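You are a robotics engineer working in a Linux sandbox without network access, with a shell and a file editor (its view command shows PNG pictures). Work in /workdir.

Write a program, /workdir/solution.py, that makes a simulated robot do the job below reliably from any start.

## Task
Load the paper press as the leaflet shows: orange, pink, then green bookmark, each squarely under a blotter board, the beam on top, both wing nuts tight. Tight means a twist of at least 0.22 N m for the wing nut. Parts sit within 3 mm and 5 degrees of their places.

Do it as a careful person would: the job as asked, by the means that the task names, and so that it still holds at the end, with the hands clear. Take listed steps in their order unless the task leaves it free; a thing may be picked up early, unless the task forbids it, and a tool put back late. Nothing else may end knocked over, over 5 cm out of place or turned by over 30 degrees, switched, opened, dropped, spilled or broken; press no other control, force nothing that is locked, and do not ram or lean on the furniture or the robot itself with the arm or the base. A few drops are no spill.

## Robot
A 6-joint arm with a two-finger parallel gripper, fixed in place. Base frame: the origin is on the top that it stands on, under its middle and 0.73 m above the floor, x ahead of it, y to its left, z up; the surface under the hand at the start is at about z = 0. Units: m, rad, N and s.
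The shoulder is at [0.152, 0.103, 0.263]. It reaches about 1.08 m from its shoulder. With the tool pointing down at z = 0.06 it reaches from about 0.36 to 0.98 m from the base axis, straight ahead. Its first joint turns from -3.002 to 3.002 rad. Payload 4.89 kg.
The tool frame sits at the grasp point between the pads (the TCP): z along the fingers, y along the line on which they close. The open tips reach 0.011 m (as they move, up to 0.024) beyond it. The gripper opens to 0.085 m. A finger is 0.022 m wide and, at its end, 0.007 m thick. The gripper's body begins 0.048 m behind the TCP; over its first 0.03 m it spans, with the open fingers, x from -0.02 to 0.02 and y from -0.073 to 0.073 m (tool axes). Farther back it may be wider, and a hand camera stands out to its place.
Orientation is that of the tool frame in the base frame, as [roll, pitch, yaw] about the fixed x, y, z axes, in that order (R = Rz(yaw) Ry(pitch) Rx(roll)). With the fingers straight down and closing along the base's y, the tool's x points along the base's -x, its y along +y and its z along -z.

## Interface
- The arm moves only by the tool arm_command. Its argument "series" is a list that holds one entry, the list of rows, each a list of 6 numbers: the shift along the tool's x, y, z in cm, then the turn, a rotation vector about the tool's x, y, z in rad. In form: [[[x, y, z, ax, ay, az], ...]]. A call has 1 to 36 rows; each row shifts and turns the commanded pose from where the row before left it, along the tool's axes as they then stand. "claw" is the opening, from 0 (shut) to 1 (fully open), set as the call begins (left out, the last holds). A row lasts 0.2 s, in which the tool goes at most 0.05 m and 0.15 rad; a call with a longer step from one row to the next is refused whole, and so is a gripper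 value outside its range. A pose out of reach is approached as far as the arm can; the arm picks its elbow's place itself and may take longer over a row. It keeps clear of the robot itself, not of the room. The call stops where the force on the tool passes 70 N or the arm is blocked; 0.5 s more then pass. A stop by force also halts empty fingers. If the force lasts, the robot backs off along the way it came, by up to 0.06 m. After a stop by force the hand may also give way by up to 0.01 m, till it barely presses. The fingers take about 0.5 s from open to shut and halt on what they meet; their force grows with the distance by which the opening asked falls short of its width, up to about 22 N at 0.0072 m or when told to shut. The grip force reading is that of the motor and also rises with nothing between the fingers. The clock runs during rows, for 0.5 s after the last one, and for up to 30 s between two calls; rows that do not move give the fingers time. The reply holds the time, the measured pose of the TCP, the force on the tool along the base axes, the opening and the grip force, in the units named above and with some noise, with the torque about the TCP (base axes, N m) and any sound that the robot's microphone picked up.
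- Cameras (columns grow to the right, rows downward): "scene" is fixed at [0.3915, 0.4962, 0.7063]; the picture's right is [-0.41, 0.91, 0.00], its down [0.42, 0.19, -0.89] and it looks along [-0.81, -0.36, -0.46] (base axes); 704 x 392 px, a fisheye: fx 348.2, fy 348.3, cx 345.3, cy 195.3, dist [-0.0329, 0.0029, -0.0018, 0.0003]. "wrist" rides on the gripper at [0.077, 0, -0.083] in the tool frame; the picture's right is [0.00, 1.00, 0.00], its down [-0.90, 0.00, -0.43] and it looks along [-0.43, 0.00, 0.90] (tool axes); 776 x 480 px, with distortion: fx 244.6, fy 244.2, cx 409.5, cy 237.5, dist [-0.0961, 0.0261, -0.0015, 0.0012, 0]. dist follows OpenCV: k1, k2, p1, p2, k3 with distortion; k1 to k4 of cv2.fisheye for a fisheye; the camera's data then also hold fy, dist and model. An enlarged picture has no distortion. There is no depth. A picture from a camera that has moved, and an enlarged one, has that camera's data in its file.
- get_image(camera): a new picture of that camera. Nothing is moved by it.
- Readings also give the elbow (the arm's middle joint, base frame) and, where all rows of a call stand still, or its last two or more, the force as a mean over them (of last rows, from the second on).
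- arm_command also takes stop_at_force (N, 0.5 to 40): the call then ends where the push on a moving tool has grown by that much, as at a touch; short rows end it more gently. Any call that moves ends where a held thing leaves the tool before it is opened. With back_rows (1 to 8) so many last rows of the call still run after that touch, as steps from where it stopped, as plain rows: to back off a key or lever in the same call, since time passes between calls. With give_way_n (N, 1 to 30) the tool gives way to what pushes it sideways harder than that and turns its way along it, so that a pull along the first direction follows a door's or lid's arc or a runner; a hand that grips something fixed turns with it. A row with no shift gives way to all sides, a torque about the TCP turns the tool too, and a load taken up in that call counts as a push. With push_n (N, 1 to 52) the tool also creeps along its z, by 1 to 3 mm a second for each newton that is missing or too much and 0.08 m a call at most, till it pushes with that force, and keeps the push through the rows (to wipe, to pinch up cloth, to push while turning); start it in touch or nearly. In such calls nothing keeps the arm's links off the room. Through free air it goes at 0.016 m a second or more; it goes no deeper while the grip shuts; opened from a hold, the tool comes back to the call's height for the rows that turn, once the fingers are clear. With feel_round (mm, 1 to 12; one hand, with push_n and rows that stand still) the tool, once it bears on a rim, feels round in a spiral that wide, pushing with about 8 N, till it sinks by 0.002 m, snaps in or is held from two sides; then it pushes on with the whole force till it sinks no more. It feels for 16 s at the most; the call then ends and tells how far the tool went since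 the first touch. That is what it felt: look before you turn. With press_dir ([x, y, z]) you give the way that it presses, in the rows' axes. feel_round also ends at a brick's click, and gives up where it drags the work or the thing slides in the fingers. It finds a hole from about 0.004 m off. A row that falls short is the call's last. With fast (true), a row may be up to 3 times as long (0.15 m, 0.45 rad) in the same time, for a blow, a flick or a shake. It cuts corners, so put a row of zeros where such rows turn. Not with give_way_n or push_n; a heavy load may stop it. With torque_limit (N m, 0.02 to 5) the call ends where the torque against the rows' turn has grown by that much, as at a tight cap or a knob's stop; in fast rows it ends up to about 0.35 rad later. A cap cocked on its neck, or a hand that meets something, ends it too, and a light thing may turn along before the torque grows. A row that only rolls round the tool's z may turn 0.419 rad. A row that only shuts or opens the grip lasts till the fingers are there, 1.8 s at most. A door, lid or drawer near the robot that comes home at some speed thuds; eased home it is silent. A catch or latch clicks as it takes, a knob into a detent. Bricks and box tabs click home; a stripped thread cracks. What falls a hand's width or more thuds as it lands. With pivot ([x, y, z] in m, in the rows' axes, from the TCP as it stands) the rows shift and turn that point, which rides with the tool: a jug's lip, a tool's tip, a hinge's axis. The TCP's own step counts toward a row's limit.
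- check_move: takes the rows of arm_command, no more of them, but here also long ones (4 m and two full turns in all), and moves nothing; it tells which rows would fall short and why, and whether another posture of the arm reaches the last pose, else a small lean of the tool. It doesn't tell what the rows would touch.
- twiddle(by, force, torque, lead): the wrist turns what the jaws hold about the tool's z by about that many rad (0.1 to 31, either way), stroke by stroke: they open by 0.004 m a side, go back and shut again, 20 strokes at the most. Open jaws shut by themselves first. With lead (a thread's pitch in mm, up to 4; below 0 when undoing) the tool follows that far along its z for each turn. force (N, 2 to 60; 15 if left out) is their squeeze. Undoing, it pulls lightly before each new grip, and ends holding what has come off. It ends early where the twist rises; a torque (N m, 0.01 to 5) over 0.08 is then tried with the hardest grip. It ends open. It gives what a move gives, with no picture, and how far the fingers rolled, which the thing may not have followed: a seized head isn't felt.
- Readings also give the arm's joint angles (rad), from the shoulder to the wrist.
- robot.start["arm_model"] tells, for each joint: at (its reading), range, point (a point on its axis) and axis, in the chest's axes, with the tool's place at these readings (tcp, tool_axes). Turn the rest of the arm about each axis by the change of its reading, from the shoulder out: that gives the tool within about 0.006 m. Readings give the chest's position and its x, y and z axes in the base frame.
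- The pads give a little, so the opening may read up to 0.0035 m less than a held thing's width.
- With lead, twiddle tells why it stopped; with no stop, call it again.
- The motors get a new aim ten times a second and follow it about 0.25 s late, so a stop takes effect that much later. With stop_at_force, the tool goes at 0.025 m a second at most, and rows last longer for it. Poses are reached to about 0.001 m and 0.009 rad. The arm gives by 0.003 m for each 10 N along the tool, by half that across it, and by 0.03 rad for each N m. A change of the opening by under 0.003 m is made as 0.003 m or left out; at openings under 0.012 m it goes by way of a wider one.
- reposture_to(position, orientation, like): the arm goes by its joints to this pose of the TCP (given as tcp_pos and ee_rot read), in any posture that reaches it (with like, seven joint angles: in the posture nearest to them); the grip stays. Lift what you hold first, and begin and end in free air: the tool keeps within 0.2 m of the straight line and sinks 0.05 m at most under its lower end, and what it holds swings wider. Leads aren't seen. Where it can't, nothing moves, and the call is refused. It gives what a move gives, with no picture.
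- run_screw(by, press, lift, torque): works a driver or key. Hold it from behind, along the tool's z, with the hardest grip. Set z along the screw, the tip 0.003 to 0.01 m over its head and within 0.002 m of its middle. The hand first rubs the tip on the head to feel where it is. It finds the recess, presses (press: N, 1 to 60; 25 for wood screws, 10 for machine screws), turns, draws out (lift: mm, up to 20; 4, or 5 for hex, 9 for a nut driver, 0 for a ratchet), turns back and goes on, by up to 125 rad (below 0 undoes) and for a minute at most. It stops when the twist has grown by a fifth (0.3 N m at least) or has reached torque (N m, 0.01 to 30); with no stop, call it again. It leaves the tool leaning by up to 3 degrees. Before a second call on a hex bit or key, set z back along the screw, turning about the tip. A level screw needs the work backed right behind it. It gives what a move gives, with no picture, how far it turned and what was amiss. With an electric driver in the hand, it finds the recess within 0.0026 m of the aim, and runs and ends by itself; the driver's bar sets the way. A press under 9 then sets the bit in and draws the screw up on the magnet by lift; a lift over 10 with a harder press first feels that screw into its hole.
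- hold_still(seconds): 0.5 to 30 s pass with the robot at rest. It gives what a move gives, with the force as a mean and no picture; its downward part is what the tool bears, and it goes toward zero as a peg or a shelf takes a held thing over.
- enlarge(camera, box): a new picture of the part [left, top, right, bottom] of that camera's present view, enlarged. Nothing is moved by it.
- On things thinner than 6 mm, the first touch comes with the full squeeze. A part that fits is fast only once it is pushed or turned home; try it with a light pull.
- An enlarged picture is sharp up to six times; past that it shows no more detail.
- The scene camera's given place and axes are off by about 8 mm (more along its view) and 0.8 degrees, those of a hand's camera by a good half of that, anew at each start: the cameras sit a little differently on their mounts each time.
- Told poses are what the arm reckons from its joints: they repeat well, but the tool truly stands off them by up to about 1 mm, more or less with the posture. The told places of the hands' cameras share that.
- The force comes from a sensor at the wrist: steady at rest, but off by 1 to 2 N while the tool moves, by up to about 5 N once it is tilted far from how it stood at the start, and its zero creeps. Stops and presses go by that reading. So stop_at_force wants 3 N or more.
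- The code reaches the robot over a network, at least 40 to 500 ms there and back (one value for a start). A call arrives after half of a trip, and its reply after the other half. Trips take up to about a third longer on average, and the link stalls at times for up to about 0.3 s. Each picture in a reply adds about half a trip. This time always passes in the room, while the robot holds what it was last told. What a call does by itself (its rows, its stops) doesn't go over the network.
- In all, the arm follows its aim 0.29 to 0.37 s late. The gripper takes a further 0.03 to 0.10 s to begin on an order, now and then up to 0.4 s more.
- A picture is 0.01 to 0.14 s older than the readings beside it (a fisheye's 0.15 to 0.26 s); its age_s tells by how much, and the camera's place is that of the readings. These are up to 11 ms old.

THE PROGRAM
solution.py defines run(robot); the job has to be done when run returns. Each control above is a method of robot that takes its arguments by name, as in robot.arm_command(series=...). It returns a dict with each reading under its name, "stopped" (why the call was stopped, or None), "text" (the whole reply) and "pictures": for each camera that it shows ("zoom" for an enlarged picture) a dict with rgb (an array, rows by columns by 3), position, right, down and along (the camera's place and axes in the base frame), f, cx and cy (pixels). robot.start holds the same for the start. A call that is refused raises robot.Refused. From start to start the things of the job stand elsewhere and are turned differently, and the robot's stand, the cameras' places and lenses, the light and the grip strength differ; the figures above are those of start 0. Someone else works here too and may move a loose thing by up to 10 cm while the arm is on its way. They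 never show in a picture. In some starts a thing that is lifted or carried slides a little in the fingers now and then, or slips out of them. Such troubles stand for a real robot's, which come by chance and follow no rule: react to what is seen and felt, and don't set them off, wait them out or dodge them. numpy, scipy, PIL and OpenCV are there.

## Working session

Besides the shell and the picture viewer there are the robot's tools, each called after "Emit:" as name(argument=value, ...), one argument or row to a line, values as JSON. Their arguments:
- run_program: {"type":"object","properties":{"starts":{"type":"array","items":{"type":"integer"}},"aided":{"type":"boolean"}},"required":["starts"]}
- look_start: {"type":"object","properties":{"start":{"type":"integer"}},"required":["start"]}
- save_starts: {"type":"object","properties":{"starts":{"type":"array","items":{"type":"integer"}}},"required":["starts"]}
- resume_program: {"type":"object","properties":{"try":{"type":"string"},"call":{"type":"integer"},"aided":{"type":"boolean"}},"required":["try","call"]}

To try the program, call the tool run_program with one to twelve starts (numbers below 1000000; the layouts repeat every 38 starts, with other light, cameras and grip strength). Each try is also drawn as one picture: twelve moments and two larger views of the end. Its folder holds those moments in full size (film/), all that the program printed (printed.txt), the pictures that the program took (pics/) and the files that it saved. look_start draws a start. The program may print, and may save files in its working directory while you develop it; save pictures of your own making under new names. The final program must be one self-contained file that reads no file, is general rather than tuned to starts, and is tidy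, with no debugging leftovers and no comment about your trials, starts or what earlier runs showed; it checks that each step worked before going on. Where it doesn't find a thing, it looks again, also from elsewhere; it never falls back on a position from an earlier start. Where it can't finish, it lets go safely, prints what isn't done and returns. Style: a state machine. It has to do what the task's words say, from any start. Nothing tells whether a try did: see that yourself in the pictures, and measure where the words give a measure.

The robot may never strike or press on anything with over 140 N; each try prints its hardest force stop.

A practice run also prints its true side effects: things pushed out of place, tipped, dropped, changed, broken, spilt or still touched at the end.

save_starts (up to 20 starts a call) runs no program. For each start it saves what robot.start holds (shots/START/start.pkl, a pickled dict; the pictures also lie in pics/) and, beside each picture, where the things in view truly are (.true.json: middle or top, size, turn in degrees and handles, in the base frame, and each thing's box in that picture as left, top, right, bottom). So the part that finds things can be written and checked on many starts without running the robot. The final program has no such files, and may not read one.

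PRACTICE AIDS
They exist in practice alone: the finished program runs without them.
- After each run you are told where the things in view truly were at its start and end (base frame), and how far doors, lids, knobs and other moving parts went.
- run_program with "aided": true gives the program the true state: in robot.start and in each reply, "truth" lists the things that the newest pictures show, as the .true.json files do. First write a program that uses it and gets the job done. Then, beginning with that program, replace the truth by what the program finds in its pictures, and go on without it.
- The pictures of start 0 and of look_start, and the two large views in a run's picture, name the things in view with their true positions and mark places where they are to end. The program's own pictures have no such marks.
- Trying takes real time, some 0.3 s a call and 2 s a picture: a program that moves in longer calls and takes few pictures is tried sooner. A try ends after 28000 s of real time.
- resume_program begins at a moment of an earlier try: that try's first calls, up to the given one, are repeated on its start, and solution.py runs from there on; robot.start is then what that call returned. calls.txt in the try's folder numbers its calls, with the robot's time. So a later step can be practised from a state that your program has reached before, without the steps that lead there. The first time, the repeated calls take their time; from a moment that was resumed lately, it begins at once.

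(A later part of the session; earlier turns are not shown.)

```bash
cd /workdir && cat src/50_plan.py && sed -n 1,330p src/60_job.py
```

```text
# ---------------------------------------------------------------- room for the hand

CAMERA_BOX = ((0.03, -0.024, -0.125), (0.095, 0.024, -0.078))
WRIST_BOXES = [((-0.04, -0.04, -0.19), (0.04, 0.04, -0.15)), ((-0.055, -0.055, -0.29), (0.055, 0.055, -0.19))]
BACK_LIMIT = (pose((0.455, 0, 0), turn(Y * 0.35)), (0, -2, -0.1), (0.2, 2, 0.29))      # keeps off the leaflet's slope
TIP_FLATS = np.array([(-0.0205, 0, 0.0155), (0.0205, 0, 0.0155)])       # where a nut's wings are widest
NUT_SPAN = 0.041
STANDING_LEAN = -1.2        # the tool's lean as it stands a nut on the table
FALLS_UPRIGHT = 0.4         # a nut let go at up to this tilt surely drops onto its hub


def box_surface(low, high, spacing):
    axes = [np.linspace(a, b, int(np.ceil((b - a) / spacing)) + 1) for a, b in zip(low, high)]
    points = np.stack(np.meshgrid(*axes), -1).reshape(-1, 3)
    return points[(np.isclose(points, low) | np.isclose(points, high)).any(1)]


@functools.lru_cache
def hand_points(opening):
    boxes = hand_boxes(opening) + [CAMERA_BOX] + WRIST_BOXES
    return np.vstack([box_surface(low, high, 0.004 if high[2] > 0 else 0.007 if high[2] > -0.07 else 0.02)
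                      for low, high in boxes])


def clearance(points, boxes):
    """About the least distance from the points to the boxes (frame, low corner, high corner)."""
    least = 1.0
    for frame, low, high in boxes:
        local = apply(inverse(frame), points)
        beyond = np.maximum(low - local, local - high).T
        least = min(least, np.maximum(np.maximum(beyond[0], beyond[1]), beyond[2]).min())
        if least < 0:
            break
    return least


def room_for(hand, grip, obstacles):
    """The least room that the hand has as it comes in to a pose."""
    room = clearance(apply(grip, hand), obstacles)
    return room if room < 0 else min(room, clearance(apply(grip @ pose((0, 0, -0.02)), hand), obstacles))


def box_under(frame, kind, margin=0.0):
    """A flat part with all that is under it."""
    low, high = part_box(kind)
    return frame, (low[0], low[1] - margin, -0.2), (high[0], high[1] + margin, 0)


def post_box(frame, x, y, radius, top):
    return frame, (x - radius, y - radius, -0.05), (x + radius, y + radius, top)


def nut_box(place):
    return pose(place), (-0.022, -0.022, -0.03), (0.022, 0.022, 0.013)


def is_upright(nut):
    return tilt_of(nut) < 0.3


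class NutGrip:
    """A way to take a nut: from wing tip to wing tip, or across the wings merely to move it."""

    def __init__(self, nut, quarter, skew, lean, slide, depth, gap):
        self.by_tips, self.upright = quarter % 2 == 1, is_upright(nut)
        axes = pointing_down(yaw_of(nut) + quarter * np.pi / 2 + skew, lean)
        points = apply(nut, NUT_POINTS)
        across = points @ axes[:, 1]
        self.span = np.ptp(across)
        self.opening, reach = round(self.span + gap, 3), finger_reach(self.span)
        holds = apply(nut, TIP_FLATS if self.by_tips else [(0, 0, 0.008 if self.upright else 0.021)])
        middle = holds.mean(0)
        tool = pose(middle + axes @ (slide, across.min() + self.span / 2 - middle @ axes[:, 1], depth - reach), axes)
        lowest = apply(tool, [(x, 0, reach) for x in (-0.011, 0.011)])[:, 2].min()
        self.tool = shifted(tool, Z * max(max(points[:, 2].min(), 0) + 0.001 - lowest, 0))
        self.held = inverse(self.tool) @ nut
        holds = apply(inverse(self.tool), holds)
        bite = reach + WING_T / 2 - holds[:, 2].max()
        self.holds = bite > 0.0015 and np.abs(holds[:, 0]).max() < 0.0105
        self.stands_it = self.by_tips and self.held[0, 2] > 0.3     # the wings point to the camera's side
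        self.merit = 150 * min(bite, 0.008) + 100 * gap - 10 * abs(skew)
        if self.upright:
            self.merit += 4 * self.by_tips - 10 * abs(lean) - 100 * abs(slide)
        else:
            left_over = tilt_of(pose(rotation=pointing_down(0, STANDING_LEAN)) @ self.held)
            self.merit += (self.stands_it * np.clip(2.5 - 3 * (left_over - FALLS_UPRIGHT), 0.5, 2.5)
                           - 2 * abs(lean) - 60 * abs(slide - 0.003 * self.stands_it))


def nut_grips(nut, obstacles):
    """The grips on a nut that touch nothing else, the best first; room adds to a grip's merit."""
    choices = itertools.product(range(4), (0, 0.15, -0.15, 0.3, -0.3), (0, 0.2, -0.2, 0.35, -0.35, 0.55),
                                (0, -0.003, 0.003, -0.006, 0.006), (0.008, 0.004, 0), (0.008, 0.005))
    waiting = sorted((grip for grip in (NutGrip(nut, *choice) for choice in choices) if grip.holds),
                     key=lambda grip: grip.merit)
    free = []
    while waiting or free:
        if free and (not waiting or free[-1].merit >= waiting[-1].merit):
            yield free.pop()
            continue
        grip = waiting.pop()
        room = room_for(hand_points(grip.opening), grip.tool, obstacles)
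        if room > 0.0003:
            grip.merit -= 500 * max(0.004 - room, 0)
            free = sorted(free + [grip], key=lambda grip: grip.merit)


# ---------------------------------------------------------------- the job

WORK_MIDDLE = np.array([0.24, -0.53, 0.0])
LOOKOUTS = ((0, 0), (0, 0.25), (0, -0.28), (-0.22, -0.05), (-0.18, -0.3))      # about that middle
PARKING = [(x, y) for xs in ((0.05, 0.02, -0.01, -0.04), (0.09, 0.13))
           for y in (-0.52, -0.56, -0.6, -0.64) for x in xs]

TIP_DEPTH = {"board": 0.007, "beam": 0.013, **dict.fromkeys(BOOKMARKS, 0.0045)}
PINCH_LEAN = -0.5       # on a flat support, only the corners of leaning fingertips get hold of a bookmark
LANE = 0.105            # how far beside the press's middle line the parts are carried
CARRY_LIFT = 0.016      # and how far above their seats

PROBES = MM * np.array([(0, 0, 0), (0, 0, 0), (1.2, 0, 0), (-1.2, 0, 0), (0, 1.2, 0), (0, -1.2, 0)])

NUT_GRIP_HEIGHT = 0.030     # of the TCP over the hub's foot
ROLL_LIMIT = 2.9
FORK_OPENING, FORK_PLAY = 0.024, 0.72       # and the turn until the fingers meet the wings
# Stud and twist (N m).  One nut alone would tip the beam, so both are run down and then tightened in turn.
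TIGHTENING = ((1, 0.15), (0, 0.3), (1, 0.4), (0, 0.4), (1, 0.4))

PATIENCE = 100      # so many states may pass without progress


class Job:
    def __init__(self, robot):
        self.arm = Arm(robot)
        self.press = None               # the base's top face
        self.layers = 0                 # how many parts of STACK lie in the press
        self.standing = []              # loose nuts that were seen to stand on their hubs
        self.threaded = [None, None]    # the nuts on the studs, in the frame of the press
        self.tight = 0                  # how many steps of TIGHTENING are done
        self.overviews = []
        self.rests = []                 # boxes round the parts on their rails
        self.beam_rest = self.beam = None
        self.brass = []                 # places where a loose nut may lie
        self.lead = None                # where to look first for the thing in work
        self.part = self.nut = None     # where that thing lay before it was taken
        self.origin = None              # the tool's pose as it was taken
        self.grip = None
        self.bad_grips = []
        self.putting_down = False
        self.reviewed = False           # whether the press was seen from above after a doubt

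    # ---- what is known

    @property
    def kind(self):
        return STACK[self.layers]

    @property
    def stacked(self):
        return self.layers == len(STACK)

    @property
    def stud(self):
        """The first stud whose nut is not yet down at the beam, or None."""
        return next((index for index, nut in enumerate(self.threaded) if nut is None or gap_under(nut) > 0.0004), None)

    @property
    def progress(self):
        return self.layers, sum(nut is not None for nut in self.threaded), self.tight, len(self.standing)

    def seat(self, layers, lift=0.0):
        """Where the top face of so many layers belongs."""
        return self.press @ pose((0, 0, stack_height(layers) + lift))

    def press_boxes(self):
        boxes = [box_under(self.press, "base")]
        boxes += [box_under(self.seat(n), kind) for n, kind in enumerate(STACK[:self.layers], 1) if kind not in BOOKMARKS]
        tops = [(STUD_R, STUD_TOP) if nut is None else (NUT_SPAN / 2, nut[2, 3] + 0.022) for nut in self.threaded]
        return boxes + [post_box(self.press, x, 0, *top) for x, top in zip(STUDS[:, 0], tops)]

    def floor_at(self, place):
        """The height of the stack, the base or the table, whichever is under a place."""
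        return max((frame[2, 3] for frame, low, high in self.press_boxes()[:-2]
                    if clearance([(*place[:2], 0)], [(frame, low, high)]) < 0), default=0.0)

    def obstacles(self, nut):
        """What the hand has to miss as it takes or leaves a nut."""
        middle = apply(nut, NUT_MIDDLE)
        boxes = self.press_boxes() + self.rests + [BACK_LIMIT]
        boxes += [nut_box(place) for place in self.brass if np.linalg.norm((place - middle)[:2]) > 0.025]
        if self.beam_rest is not None:
            pegs = [post_box(self.beam_rest, x, 0.028, 0.0035, 0.008) for x in (-0.05, 0.05)]
            boxes += [box_under(self.beam_rest, "beam rest")] + pegs
            if not self.stacked:
                boxes.append(box_under(self.beam, "beam"))
        return boxes

    def is_untried(self, tool):
        changes = (change_between(tool, bad) for bad in self.bad_grips)
        return all(np.linalg.norm(c[:3]) > 0.0028 or np.linalg.norm(c[3:]) > 0.12 for c in changes)

    # ---- looking

    def overview(self, index):
        """A picture from one of the lookouts, taken once until forgotten."""
        while len(self.overviews) <= index:
            middle = WORK_MIDDLE + (*LOOKOUTS[len(self.overviews)], 0)
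            self.arm.visit(pose(middle + (0.09, 0, 0.33), pointing_down(np.pi, -0.4)), FULL_OPENING)
            self.overviews.append((self.arm.zoom(middle + box_corners((-0.24, -0.26, 0), (0.24, 0.26, 0))), middle))
        return self.overviews[index]

    def sightings(self, kind, heights, lookouts=range(len(LOOKOUTS))):
        """Places of a kind of part, from one lookout after another."""
        for view, middle in map(self.overview, lookouts):
            yield from find_parts(view, kind, middle, (0.24, 0.3), heights)

    def brass_seen(self, index):
        view, middle = self.overview(index)
        return self.brass_in(view, middle, (0.26, 0.28))

    def brass_in(self, view, middle, half):
        """Places on the table or on the press where a picture shows brass, other than on the studs."""
        for nut in self.threaded:
            if nut is not None:
                view.hide(apply(self.press @ nut, box_corners((-0.022, -0.01, 0), (0.022, 0.01, 0.023))))
        return [place for floor in sorted({0.0, self.press[2, 3], self.floor_at(self.press[:3, 3])})
                for place in brass_spots(view, middle, half, floor + 0.012)
                if abs(self.floor_at(place) - floor) < 0.02 and clearance([place], [BACK_LIMIT]) > 0]

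    def hover(self, frame, aside, opening):
        """Puts the camera over a flat part, or that far to its side."""
        level = flat_pose(frame[:3, 3], yaw_of(frame))
        self.arm.visit(level @ pose((-0.012, aside, max(0.115, 0.14 - frame[2, 3])), pointing_down(0)), opening)

    def press_points(self):
        studs = box_corners((-0.105, -0.01, STUD_TOP), (0.105, 0.01, STUD_TOP))
        return np.vstack([around(self.press, "base", 0.006), apply(self.press, studs)])

    def fit_press(self, view, seed, reaches=(3, 1.5, 1)):
        return Fit([view], PressEdges(stack_height(min(self.layers + 1, len(STACK)))), seed, LYING, reaches)

    def check_press(self):
        """Measures the press anew from above, and looks round for it if it is not where it was."""
        for _ in range(3):
            self.arm.visit(self.press @ pose((-0.018, 0, 0.135), pointing_down(0)), None if self.arm.holds else 0.07)
            view = self.arm.zoom(self.press_points())
            fit = self.fit_press(view, self.press)
            if fit.score > 0.5 and (fit.sides > 0.45).sum() >= 3:
                self.press = fit.frame
                return view
            wide = self.arm.look()
            seeds = search(wide, PressEdges(0), self.press[:3, 3], 0.14, self.press[2, 3], 12)
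            fits = [self.fit_press(wide, same_way_round(seed), (8, 5, 3, 1.5, 1)) for seed in seeds]
            self.press = max(fits, key=lambda fit: fit.score * fit.seen ** 0.5).frame
        raise Setback("the press is not to be seen")

    def press_is_unchanged(self):
        """A look from beside the press, since a held part would hide it from above."""
        view = self.arm.zoom(self.press_points())
        fit = self.fit_press(view, self.press)
        moved = np.abs(apply(fit.frame, STUDS) - apply(self.press, STUDS)).max()
        return fit.score > 0.5 and moved < 0.002 and (self.layers == 0 or self.is_outlined(view, self.layers, 0.003))

    def is_outlined(self, view, layers, tolerance):
        """Whether a picture of the press shows the edges of the top one of so many layers in their place."""
        seat = self.seat(layers)
        fit = Fit([view], MODEL[STACK[layers - 1]], seat, LYING, (3, 1.5, 1))
        error = change_between(seat, fit.frame)
        return fit.score > 0.5 and np.linalg.norm(error[:2]) < tolerance and abs(error[5]) < 0.045

    def is_seated(self, view, layers, tolerance):
        return self.is_outlined(view, layers, tolerance) and looks_like(STACK[layers - 1], view, self.seat(layers))

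    def inspect(self, kind, guess):
        """The pose of a loose part at or near a guess, from close above it; None if it is not there."""
        for _ in range(4):
            views = []
            for aside in (0.045, 0):
                self.hover(guess, aside, SIZE[kind][1] + 0.016)
                views.append(self.arm.zoom(around(guess, kind, 0.014)))
            fit = fit_part(views, kind, guess)
            if convincing(kind, views[-1], fit) and apart(fit.frame, guess) < 0.012 and self.is_loose(kind, fit.frame):
                return fit.frame
            heights = {round(guess[2, 3], 3), SIZE[kind][2]}
            found = [frame for frame in find_parts(self.arm.look(), kind, guess[:3, 3], 0.16, heights)
                     if self.is_loose(kind, frame)]
            if not found:
                return None
            guess = min(found, key=lambda frame: apart(frame, guess))
        return None

    def is_loose(self, kind, frame):
        """False for the press itself and for the boards that are already in it."""
        return kind != "board" or apart(frame, self.press) > 0.02 or (
            frame[2, 3] > self.seat(self.layers)[2, 3] + 0.005)

    def nut_views(self, place):
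        """Close pictures of a place from three sides."""
        views = []
        for offset in ((0.04, -0.06), (-0.04, -0.06), (0, 0.03)):
            self.arm.visit(pose(place + (*offset, 0.125), pointing_down(np.pi / 2)), FULL_OPENING)
            views.append(self.arm.zoom(place + box_corners((-0.03, -0.03, -0.012), (0.03, 0.03, 0.012))))
            for frame, low, high in self.press_boxes()[:-2]:
                if frame[2, 3] > place[2]:
                    views[-1].hide(apply(frame, box_corners((*low[:2], -0.008), high)))
        return views

    def inspect_nut(self, place):
        """The pose of a loose nut at or near a place; None if there is none."""
        for _ in range(2):
            nut = find_nut(self.nut_views(place), place)
            if nut is not None and is_near(apply(nut, NUT_MIDDLE), place, 0.018) and self.is_wanted(nut[:3, 3]):
                return nut
            spots = list(filter(self.is_wanted, self.brass_in(self.arm.look(), place, 0.13)))
            if not spots:
                return None
            place = min(spots, key=lambda spot: np.linalg.norm(spot - place))
        return None

    def is_wanted(self, place):
        """False for a nut that is on its stud and, until the stack is built, for one that stands ready."""
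        settled = [self.press @ nut for nut in self.threaded if nut is not None] if self.stacked else self.standing
        return not any(is_near(place, nut[:3, 3], 0.02) for nut in settled)

    def forget_nut(self, place):
        self.standing = [nut for nut in self.standing if not is_near(nut[:3, 3], place, 0.025)]
        self.brass = [other for other in self.brass if not is_near(other, place, 0.025)]

    def nut_on_stud(self, index):
        """The pose, in the frame of the press, of the nut that is seen on a stud; None if there is none."""
        views = self.nut_views(apply(self.press, STUDS[index]) + 0.002 * Z)
        seeds = [self.press @ flat_pose(STUDS[index] - drop * Z, yaw)
                 for drop in (0.002, 0.008, 0.014) for yaw in np.radians(np.arange(0, 180, 12))]
        seeds.sort(key=lambda seed: Fit(views, NUT_TOP, seed, UPRIGHT, (3,)).score)
        fit = max((Fit(views, NUT_TOP, seed, UPRIGHT, (3, 2, 1.5, 1, 0.7)) for seed in seeds[-6:]), key=lambda fit: fit.score)
        nut = inverse(self.press) @ fit.frame
        if fit.score < 0.6 or not is_near(nut[:3, 3], STUDS[index], 0.003):
            return None
        return flat_pose((*STUDS[index, :2], nut[2, 3]), yaw_of(nut))

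    def measure_held(self):
        """Finds how the held flat part sits in the fingers; tells by how much that is news."""
        guess = self.arm.load
        view = self.arm.zoom(around(guess, self.kind, 0.008))
        changes = [(slide, 0, 0, 0, pitch, 0) for pitch in (0, -0.08, 0.08, -0.2, 0.2) for slide in (0, -0.008, 0.008)]
        best = None
        for change in changes:
            fit = Fit([view], MODEL[self.kind], nudged(guess, np.array(change)), HELD, (5, 3, 3, 1.5, 1))
            if best is None or fit.score > best.score:
                best = fit
            if best.score > 0.85 and best.sides.min() > 0.4:
                break
        if best.score < 0.55:
            raise Setback(f"the {self.kind} is not seen in the fingers")
        before, self.arm.held = self.arm.held, inverse(self.arm.tool) @ best.frame
        return np.abs(apply(before, STUDS * (1, 1, 0)) - apply(self.arm.held, STUDS * (1, 1, 0))).max()

    # ---- states: each does a step, checks it and names the next state

    def choose(self):
        if self.press is None:
            return self.find_press
        if self.layers == 0 and len(self.standing) < 2:
            return self.find_nut
        if not self.stacked:
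            return self.find_part
        if self.stud is not None:
            return self.find_nut if self.threaded[self.stud] is None else self.screw_down
        return self.tighten if self.tight < len(TIGHTENING) else self.finish

    def find_press(self):
        arm = self.arm
        arm.move(arm.within_reach(shifted(arm.tool, Z * max(0.35 - arm.tool[2, 3], 0))))
        arm.swing_toward(WORK_MIDDLE)
        arm.visit(pose(WORK_MIDDLE + (0.1, 0, 0.38), pointing_down(np.pi, -0.4)), FULL_OPENING)
        arm.camera.cast = colour_cast(arm.look(), WORK_MIDDLE)
        for self.press in self.sightings("base", [SIZE["base"][2]]):
            self.press[2, 3] = SIZE["base"][2]
            views = []
            for *place, heading, lean in ((0, -0.08, 0.14, 0, 0), (0, 0.1, 0.14, 0, 0), (-0.03, 0, 0.14, np.pi / 2, 0),
                                          (0.02, 0, 0.2, 0, -0.4), (0, 0, 0.14, -np.pi / 2, 0), (-0.01, 0, 0.12, 0, 0)):
                arm.visit(self.press @ pose(place, pointing_down(heading, lean)))
                views.append(arm.zoom(self.press_points()))
            self.press = calibrate(arm.camera, views, self.press)
            if self.press is not None:
                self.press = self.fit_press(views[-1], self.press).frame
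                return self.survey
        self.press = None
        raise Setback("the press was not found")

    def survey(self):
        """Notes what stands round the nuts."""
        self.rests = [box_under(frame, kind, 0.014) for kind in ("board", *BOOKMARKS)
                      for frame in self.sightings(kind, [SIZE[kind][2] + RAIL_TOP], [1 + (kind == "board")])
                      if self.is_loose(kind, frame)]
        self.brass = self.brass_seen(0)
        guess = next(self.sightings("beam", [0.026]), None)
        self.beam = None if guess is None else self.inspect("beam", guess)
        if self.beam is not None:
            self.beam_rest = self.beam @ pose((0, 0.03, -SIZE["beam"][2]))
        return self.choose

    # ---- states for the flat parts

    def find_part(self):
        kind = self.kind
        leads = [] if self.lead is None else [self.lead]
        self.lead = None
        for guess in itertools.chain(leads, self.sightings(kind, [SIZE[kind][2] + 0.012])):
            if self.is_loose(kind, guess):
                self.part = self.inspect(kind, guess)
                if self.part is not None:
                    return self.take_part
        raise Setback(f"the {kind} was not found")

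    def grips_for(self, kind):
        """Tool poses on the part that leave the hand room there and in the press, the best first."""
        _, width, thickness = SIZE[kind]
        leans, places = (0, 0.08, 0.16, -0.16, 0.3, -0.3), (0, 0.025, -0.025)
        if kind in BOOKMARKS:
            on_rails = abs(self.part[2, 3] - RAIL_TOP - thickness) < 0.003 and tilt_of(self.part) < 0.05
            leans = (0, -0.25, PINCH_LEAN) if on_rails else (PINCH_LEAN, PINCH_LEAN - 0.2)
            places += (-0.055, -0.066)
        choices = sorted(itertools.product(leans, places), key=lambda choice: abs(choice[0]) + 8 * abs(choice[1]))
        hand = hand_points(width + 0.010)
        hand = hand[hand[:, 2] < finger_reach(width) - 0.014]
        for heading, (lean, along) in itertools.product((0, np.pi), choices):
            tips = pose((along, 0, 0.007 * abs(np.sin(lean)) - TIP_DEPTH[kind]), pointing_down(0, lean))
            grip = tips @ pose((0, 0, -finger_reach(width)))
            here = self.part @ flat_pose((0, 0, 0), heading) @ grip
            if all(clearance(apply(tool, hand), self.press_boxes()) > 0.001 for tool in (here, self.seat(self.layers + 1) @ grip)):
                yield here

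    def take_part(self):
        arm, kind = self.arm, self.kind
        width = SIZE[kind][1]
```

```bash
cd /workdir && sed -n 331,712p src/60_job.py
```

```text
        self.lead, self.nut, self.putting_down = self.part, None, False
        grip = next((g for g in self.grips_for(kind) if self.is_untried(g) and arm.can_come_to(g)), None)
        if grip is None or len(self.bad_grips) >= 2:
            return self.drag_part
        self.bad_grips.append(grip)
        arm.come_to(grip, width + 0.010, TIP_DEPTH[kind] + 0.012)
        if arm.feel(grip, 4) and not arm.is_at(grip, 0.005):
            raise Setback(f"the fingers came down on something at the {kind}")
        arm.grip(width - 0.004 if kind in BOOKMARKS else 0)
        if abs(arm.opening - width + 0.0015) > 0.003 or not arm.holds:
            raise Setback(f"the fingers did not get the {kind}")
        self.origin = arm.tool
        arm.held = inverse(arm.tool) @ same_way_round(self.part, arm.tool[:3, 0])
        arm.lift(0.02)
        self.bad_grips = []
        self.measure_held()
        return self.carry_part

    def drag_part(self):
        """Slides a part that cannot be gripped under the shut fingertips: down its slope, or out from the press."""
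        arm, sideways = self.arm, self.part[:3, 1]
        if abs(sideways[2]) > 0.1:
            way = unit(sideways * (1, 1, 0)) * -np.sign(sideways[2])
        else:
            way = self.press[:3, 1] * self.side_of(self.part)
        top = pose(self.part[:3, 3] + finger_reach(0) * Z, pointing_down(yaw_of(self.part)))
        self.bad_grips = []
        arm.come_to(top, 0, 0.015)
        if not arm.feel(shifted(top, -0.008 * Z), 3.5):
            raise Setback(f"the fingertips did not meet the {self.kind}")
        arm.go(shifted(arm.tool, 0.045 * way), step=0.002, push_n=4)
        arm.move(shifted(arm.tool, 0.03 * Z))
        self.lead = shifted(self.part, 0.045 * way)
        self.overviews = []
        return self.find_part

    def side_of(self, frame):
        """1 for the open side of the press, -1 for a place alongside it on the beam's side."""
        along, across, _ = apply(inverse(self.press), frame[:3, 3])
        return -1 if across < -0.03 and abs(along) < 0.18 else 1

    def way_clear(self, frames):
        """Whether the held part and the hand miss the press on a way through these poses of the part."""
        points = np.vstack([box_surface(*part_box(self.kind), 0.006),
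                            apply(inverse(self.arm.held), hand_points(round(self.arm.opening, 3)))])
        return all(clearance(apply(nudged(a, t * change_between(a, b)), points), self.press_boxes()) > 0.005
                   for a, b in zip(frames, frames[1:]) for t in np.linspace(0, 1, 15))

    def carry(self, goal):
        """Takes the held part to a pose: round the press and low, so that a slip does no harm; else over it."""
        arm, start = self.arm, self.arm.load
        ends = [apply(inverse(self.press), frame[:3, 3]) for frame in (start, goal)]
        past_stud = STUD_X + 0.012 + SIZE[self.kind][0] / 2
        corner = (np.clip(max(ends[0][0], ends[1][0], key=abs), -past_stud, past_stud),
                  max(ends[0][1], ends[1][1], key=lambda across: across * self.side_of(start)))
        low = max(self.seat(self.layers + 1, CARRY_LIFT)[2, 3], start[2, 3])
        high = self.press[2, 3] + STUD_TOP + 0.012 + SIZE[self.kind][2] + 0.12 * np.sin(tilt_of(start))
        for height, corners in ((low, [self.press @ pose((*corner, 0))]), (max(high, low), [])):
            frames = [shifted(frame, Z * (height - frame[2, 3])) for frame in (start, *corners, goal)]
            way = [arm.within_reach(frame @ inverse(arm.held)) for frame in frames]
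            if self.way_clear([tool @ arm.held for tool in way]) and arm.reaches(*way):
                break
        if not corners:
            arm.lift(height - start[2, 3])
        arm.move(*way, goal @ inverse(arm.held))

    def in_lane(self, frame, height):
        """The place beside the press, on this frame's side, for a part whose top is that high."""
        place = self.press @ pose((0, LANE * self.side_of(frame), 0))
        return shifted(place, Z * (height - place[2, 3]))

    def carry_part(self):
        self.carry(self.in_lane(self.part, self.seat(self.layers + 1, CARRY_LIFT)[2, 3]))
        if not self.reviewed and not self.press_is_unchanged():
            self.reviewed = True
            raise Setback("the press is not as it was left")
        self.measure_held()
        return self.lay_part

    def seated_tool(self, lift=0.0, offset=(0, 0, 0)):
        """The tool's pose with the held part that far over its seat."""
        return shifted(self.seat(self.layers + 1, lift), offset) @ inverse(self.arm.held)

    def align(self, lift, offset=(0, 0, 0), *by_way_of):
        """Brings the held part that far over its seat, and again if it sits otherwise in the fingers."""
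        for _ in range(3):
            self.arm.move(*by_way_of, self.seated_tool(lift, offset), tolerance=0.0006)
            by_way_of = ()
            if self.measure_held() < 0.0007:
                return

    def thread_part(self):
        """Gets the holes of the held part over the studs."""
        arm, over_studs = self.arm, STUD_TOP - stack_height(self.layers)
        for offset in PROBES:
            above = self.seated_tool(over_studs + 0.012)
            self.align(over_studs + 0.004, offset, shifted(arm.tool, Z * max(above[2, 3] - arm.tool[2, 3], 0)), above)
            entered = self.seated_tool(over_studs - 0.006, offset)
            if any(not arm.feel(entered, force, 0.002) for force in (3.5, 4.5)) and self.measure_held() < 0.002:
                return
        raise Setback(f"the {self.kind} caught on a stud")

    def lay_part(self):
        arm, kind = self.arm, self.kind
        if kind in BOOKMARKS:
            self.align(0.008, (0, 0, 0), self.seated_tool(CARRY_LIFT))
        else:
            self.thread_part()
        seated = self.seated_tool()
        for force in (4, 6, 8, 10):
            arm.feel(shifted(seated, -0.002 * Z), force)
            if arm.tool[2, 3] - seated[2, 3] < (0.006 if kind in BOOKMARKS else 0.003):
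                break
        arm.let_go(SIZE[kind][1] + 0.014)
        return self.check_layer

    def check_layer(self):
        self.reviewed = False
        if not self.is_seated(self.check_press(), self.layers + 1, 0.002 if self.kind in BOOKMARKS else 0.003):
            self.lead = self.seat(self.layers + 1)
            raise Setback(f"the {self.kind} does not lie in its place")
        self.layers += 1
        self.lead, self.bad_grips = None, []
        return self.choose

    def put_back(self):
        """Sets the held part down where it came from, or beside the press if it came from on top of it."""
        arm, place = self.arm, self.origin @ self.arm.held
        if place[2, 3] > 0.03 or tilt_of(place) > 0.05:
            place = self.in_lane(place, SIZE[self.kind][2])
        if apart(arm.load, place) > 0.01:
            self.carry(shifted(place, 0.02 * Z))
        arm.feel(shifted(place, -0.002 * Z) @ inverse(arm.held), 4)
        arm.let_go(SIZE[self.kind][1] + 0.014)
        self.lead = place
        return self.review_stack

    def review_stack(self):
        """With nothing else on the press, makes sure that the last layer is still in its place."""
        view = self.check_press()
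        if self.layers and not self.is_seated(view, self.layers, 0.0025):
            self.layers -= 1
            self.lead, self.reviewed = self.seat(self.layers + 1), False
        return self.choose

    # ---- states for the nuts

    def find_nut(self):
        leads = [] if self.lead is None else [self.lead]
        self.lead = None
        known = [apply(nut, NUT_MIDDLE) for nut in leads + self.standing]
        seen = (place for index in range(len(LOOKOUTS)) for place in self.brass_seen(index))
        tried = []
        for place in filter(self.is_wanted, itertools.chain(known, seen)):
            if any(np.linalg.norm(place - other) < 0.015 for other in tried):
                continue
            tried.append(place)
            self.nut = self.inspect_nut(place)
            self.forget_nut(place)
            if self.nut is None:
                continue
            self.forget_nut(apply(self.nut, NUT_MIDDLE))
            self.brass.append(apply(self.nut, NUT_MIDDLE))
            if self.stacked or not is_upright(self.nut) or self.floor_at(self.nut[:3, 3]):
                return self.take_nut
            self.standing.append(self.nut)
            return self.choose
        raise Setback("a wing nut was not found")

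    def take_nut(self):
        arm = self.arm
        obstacles = [box for box in self.obstacles(self.nut) if clearance([apply(self.nut, (0, 0, 0.004))], [box]) > 0]
        grips = itertools.islice((g for g in nut_grips(self.nut, obstacles) if self.is_untried(g.tool)), 60)
        self.grip = grip = next((g for g in grips if arm.can_come_to(g.tool)), None)
        self.lead, self.putting_down = self.nut, False
        if grip is None:
            raise Setback("there is no room to take a wing nut")
        self.bad_grips.append(grip.tool)
        arm.come_to(grip.tool, grip.opening, 0.022)
        if arm.feel(grip.tool, 4) and not arm.is_at(grip.tool, 0.0025):
            raise Setback("the fingers came down on something at a wing nut")
        arm.grip(grip.span - 0.005 if grip.by_tips else 0.008)
        if not arm.holds or (grip.by_tips and abs(arm.opening - grip.span + 0.001) > 0.004):
            raise Setback("the fingers did not get a wing nut")
        self.bad_grips.pop()
        arm.held = inverse(arm.tool) @ self.nut
        self.lead = None
        self.forget_nut(apply(self.nut, NUT_MIDDLE))
        arm.move(arm.tool @ pose((0, 0, -0.02)), step=0.007)
        arm.move(shifted(arm.tool, 0.02 * Z), step=0.02, opening=0)
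        return self.start_nut if self.stacked and grip.upright and grip.by_tips else self.park_nut

    def parking_poses(self):
        """Tool poses that set the held nut down in the open, upright or ready to be stood up."""
        if self.grip.stands_it:
            turns = [pointing_down(np.pi / 2, STANDING_LEAN)]
        else:
            wings = self.nut[:3, 1 if self.grip.upright else 2]
            turns = [turn(Z * (heading - np.arctan2(wings[1], wings[0]))) @ self.grip.tool[:3, :3]
                     for heading in (np.pi / 2, np.pi, 0)]
        for axes, place in itertools.product(turns, PARKING):
            nut = pose(rotation=axes) @ self.arm.held
            tool = pose((*place - apply(nut, NUT_MIDDLE)[:2], -apply(nut, NUT_POINTS)[:, 2].min()), axes)
            others = [nut_box(other) for other in self.brass]
            if (abs(self.arm.roll_at(tool)) < 2.9 and clearance([(*place, 0)], others) > 0.045
                    and clearance(apply(tool, hand_points(0.06)), others + self.rests + self.press_boxes()) > 0.008):
                yield tool

    def park_nut(self):
        arm = self.arm
        for tool in self.parking_poses():
            upright = pose((*tool[:2, 3], CLEAR_HEIGHT), pointing_down(heading_and_swing(tool)[0]))
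            way = upright, shifted(tool, 0.05 * Z), shifted(tool, 0.012 * Z)
            if arm.reaches(*way, tool):
                break
        else:
            raise Setback("there is no room to set a wing nut down")
        arm.travel(upright, step=0.035)
        arm.move(*way[1:], step=0.02)
        arm.feel(shifted(tool, -0.004 * Z), 3.5, 0.002)
        self.lead = arm.load
        self.brass.append(apply(self.lead, NUT_MIDDLE))
        arm.let_go(arm.opening + 0.016)
        arm.move(shifted(arm.tool, 0.05 * Z), step=0.015)
        self.overviews = []
        return self.check_nuts if self.stacked and self.putting_down else self.find_nut

    def measure_held_nut(self):
        """Finds how the nut sits in the fingers; tells whether it hangs straight enough for a stud."""
        view = self.arm.zoom(apply(self.arm.load, box_corners((-0.028, -0.015, -0.003), (0.028, 0.015, 0.025))))
        view.hidden[:] = 0
        guess = view.tool @ self.arm.held
        close = NutView(view, apply(guess, NUT_MIDDLE))
        fit = fit_nut([close], [guess], (0.003, 0.003, 0, 0.2, 0, 0.02)) if close.valid else None
        if fit is None:
            return False
        slide = apply(fit.frame, NUT_MIDDLE) - apply(guess, NUT_MIDDLE)
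        self.arm.held = inverse(view.tool) @ shifted(guess, slide)
        return np.linalg.norm(slide) < 0.003 and tilt_of(fit.frame) < 0.08

    def start_nut(self):
        """Sets the held nut on the free stud and works it down to where the thread begins."""
        arm, stud = self.arm, apply(self.press, STUDS[self.stud])
        axes = pointing_down(yaw_of(self.press) + 1.0)
        for offset in PROBES[1:]:
            arm.travel(pose(stud + 0.012 * Z - axes @ arm.held[:3, 3], axes), step=0.03)
            if not self.measure_held_nut():
                raise Setback("the wing nut hangs askew in the fingers")
            on_top = pose(stud + offset - axes @ arm.held[:3, 3], axes)
            arm.move(shifted(on_top, 0.003 * Z), step=0.01, tolerance=0.0006)
            if not arm.feel(shifted(on_top, -(LEAD_IN + 0.004) * Z), 4, 0.002):
                arm.lift(0.02, 4)
                raise Setback("the wing nut did not meet its stud")
            for _ in range(5):
                if on_top[2, 3] - arm.tool[2, 3] > LEAD_IN - 0.002:
                    yaw = yaw_of(inverse(self.press) @ arm.load)
                    self.threaded[self.stud], arm.held = flat_pose(STUDS[self.stud] - LEAD_IN * Z, yaw), None
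                    return self.screw_down
                if not arm.roll_by(0.6, 0.1, push_n=5, torque_limit=0.15):
                    break
            arm.lift(0.012, 4)
        raise Setback("the wing nut did not go onto its stud")

    def reach_round(self, index, quarter):
        """Brings the open fingers round a nut on its stud, with the wrist wound back.  They close
        along the wings (quarter 1) or across them (quarter 0)."""
        arm, nut = self.arm, self.press @ self.threaded[index]
        grips = [nut @ pose(Z * NUT_GRIP_HEIGHT, pointing_down((quarter + half) * np.pi / 2)) for half in (0, 2)]
        grip = min(grips, key=lambda grip: (arm.roll_at(grip) + ROLL_LIMIT) % (2 * np.pi))
        arm.grip(NUT_SPAN + 0.011)
        if apart(arm.tool, grip) < 0.006 and arm.tool[2, 3] < grip[2, 3] + 0.004:
            arm.roll_by(arm.roll_at(grip) - arm.roll)
            arm.move(grip, tolerance=0.001)
            return
        arm.move(shifted(arm.tool, Z * max(grip[2, 3] + 0.035 - arm.tool[2, 3], 0)), shifted(grip, 0.035 * Z))
        arm.move(shifted(grip, 0.018 * Z), tolerance=0.001)
        if arm.feel(grip):
            raise Setback("the fingers came down on a wing nut")

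    def turn_nut(self, index, most, step, play=0.0, **options):
        """Turns the hand, and with it the nut, by up to an angle; tells whether the twist stopped it."""
        arm, before = self.arm, self.arm.roll
        arm.roll_by(min(most, ROLL_LIMIT - before), step, **options)
        if arm.stopped and "torque" not in arm.stopped:
            raise Setback(arm.stopped.split(";")[0])
        turned = arm.roll - before - play
        self.threaded[index] = self.threaded[index] @ flat_pose(-Z * PITCH * turned / (2 * np.pi), -turned)
        return bool(arm.stopped)

    def screw_down(self):
        """Gives a nut half a turn, and so on until it is about down on the beam."""
        arm, index = self.arm, self.stud
        self.reach_round(index, 1)
        free = arm.force
        arm.grip(0)
        if not arm.holds or abs(arm.opening - NUT_SPAN) > 0.0025:
            raise Setback("the fingers did not get the wing nut on its stud")
        options = {"push_n": 4} if self.threaded[index][2, 3] > STUD_TOP - LEAD_IN - 0.001 else {}
        resisted = self.turn_nut(index, np.pi, 0.3, torque_limit=0.25, **options)
        self.press = shifted(self.press, 0.00007 * (arm.force - free) * (1, 1, 0))     # the stud pulls toward its axis
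        return self.screw_down if self.stud == index and not resisted else self.check_nuts

    def leave_nut(self):
        self.arm.grip(NUT_SPAN + 0.014)
        self.arm.move(shifted(self.arm.tool, 0.04 * Z), step=0.02)

    def check_nuts(self):
        """Looks whether the nuts are on their studs, how far down they are and how they are turned."""
        self.leave_nut()
        self.check_press()
        for index in range(len(STUDS)):
            self.threaded[index] = nut = self.nut_on_stud(index)
            if nut is None or gap_under(nut) > 0.0012:
                self.tight = 0
            else:
                nut[2, 3] = stack_height(len(STACK))
        return self.choose

    def tighten(self):
        """Pushes the wings round with the half-open fingers, which takes no friction."""
        index, torque = TIGHTENING[self.tight]
        self.reach_round(index, 0)
        self.arm.grip(FORK_OPENING)
        if self.arm.opening > FORK_OPENING + 0.003:
            raise Setback("the fingers did not get round the wing nut on its stud")
        if self.turn_nut(index, np.pi + FORK_PLAY, 0.06, FORK_PLAY, torque_limit=torque):
            self.tight += 1
        elif gap_under(self.threaded[index]) < -0.003:
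            raise Setback("a wing nut does not get tight")
        return self.tighten if self.tight < len(TIGHTENING) else self.check_nuts

    # ---- ending, and setbacks

    def finish(self):
        self.arm.visit(self.press @ pose((0, 0.05, 0.22), pointing_down(0)))
        print("The press is loaded and both wing nuts are tight.")

    def release(self):
        """Lowers what the hand holds until it rests, lets go and rises."""
        arm = self.arm
        resting = arm.held is None or not arm.holds
        arm.held = None
        if not resting:
            arm.feel(shifted(arm.tool, -Z * (arm.tool[2, 3] - 0.015)), 4)
        arm.grip(min(max(arm.opening, 0.04) + 0.012, FULL_OPENING))
        arm.go(shifted(arm.tool, 0.04 * Z), step=0.02)

    def recover(self):
        """Gets the hand free after a setback, and names the state that looks at what has happened."""
        arm, carried = self.arm, self.arm.held is not None
        self.overviews = []
        if carried and arm.holds and not self.putting_down:
            self.putting_down = True
            return self.put_back if self.nut is None else self.park_nut
        if carried and self.nut is None:
            self.lead = flat_pose((*arm.load[:2, 3], 0.012), yaw_of(arm.load))
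        self.release()
        if self.stacked:
            return self.check_nuts
        return self.check_layer if carried and self.nut is None and apart(arm.tool, self.press) < 0.1 else self.choose

    def give_up(self):
        undone = [f"lay the {NAMES[kind]}" for kind in STACK[self.layers:]]
        undone += ["put a wing nut on its stud" for nut in self.threaded if nut is None]
        print("Not done:", ", ".join(undone + ["tighten the wing nuts"]))
        with contextlib.suppress(Setback, self.arm.robot.Refused):
            self.release()


def run(robot):
    job = Job(robot)
    state, best, idle = job.choose, job.progress, 0
    while state:
        try:
            state = state()
        except (Setback, robot.Refused, ValueError) as setback:
            print("Setback:", setback)
            state = job.recover
        idle = 0 if job.progress > best else idle + 1
        best = max(best, job.progress)
        if idle > PATIENCE and state:
            state, idle = job.give_up, 0
```

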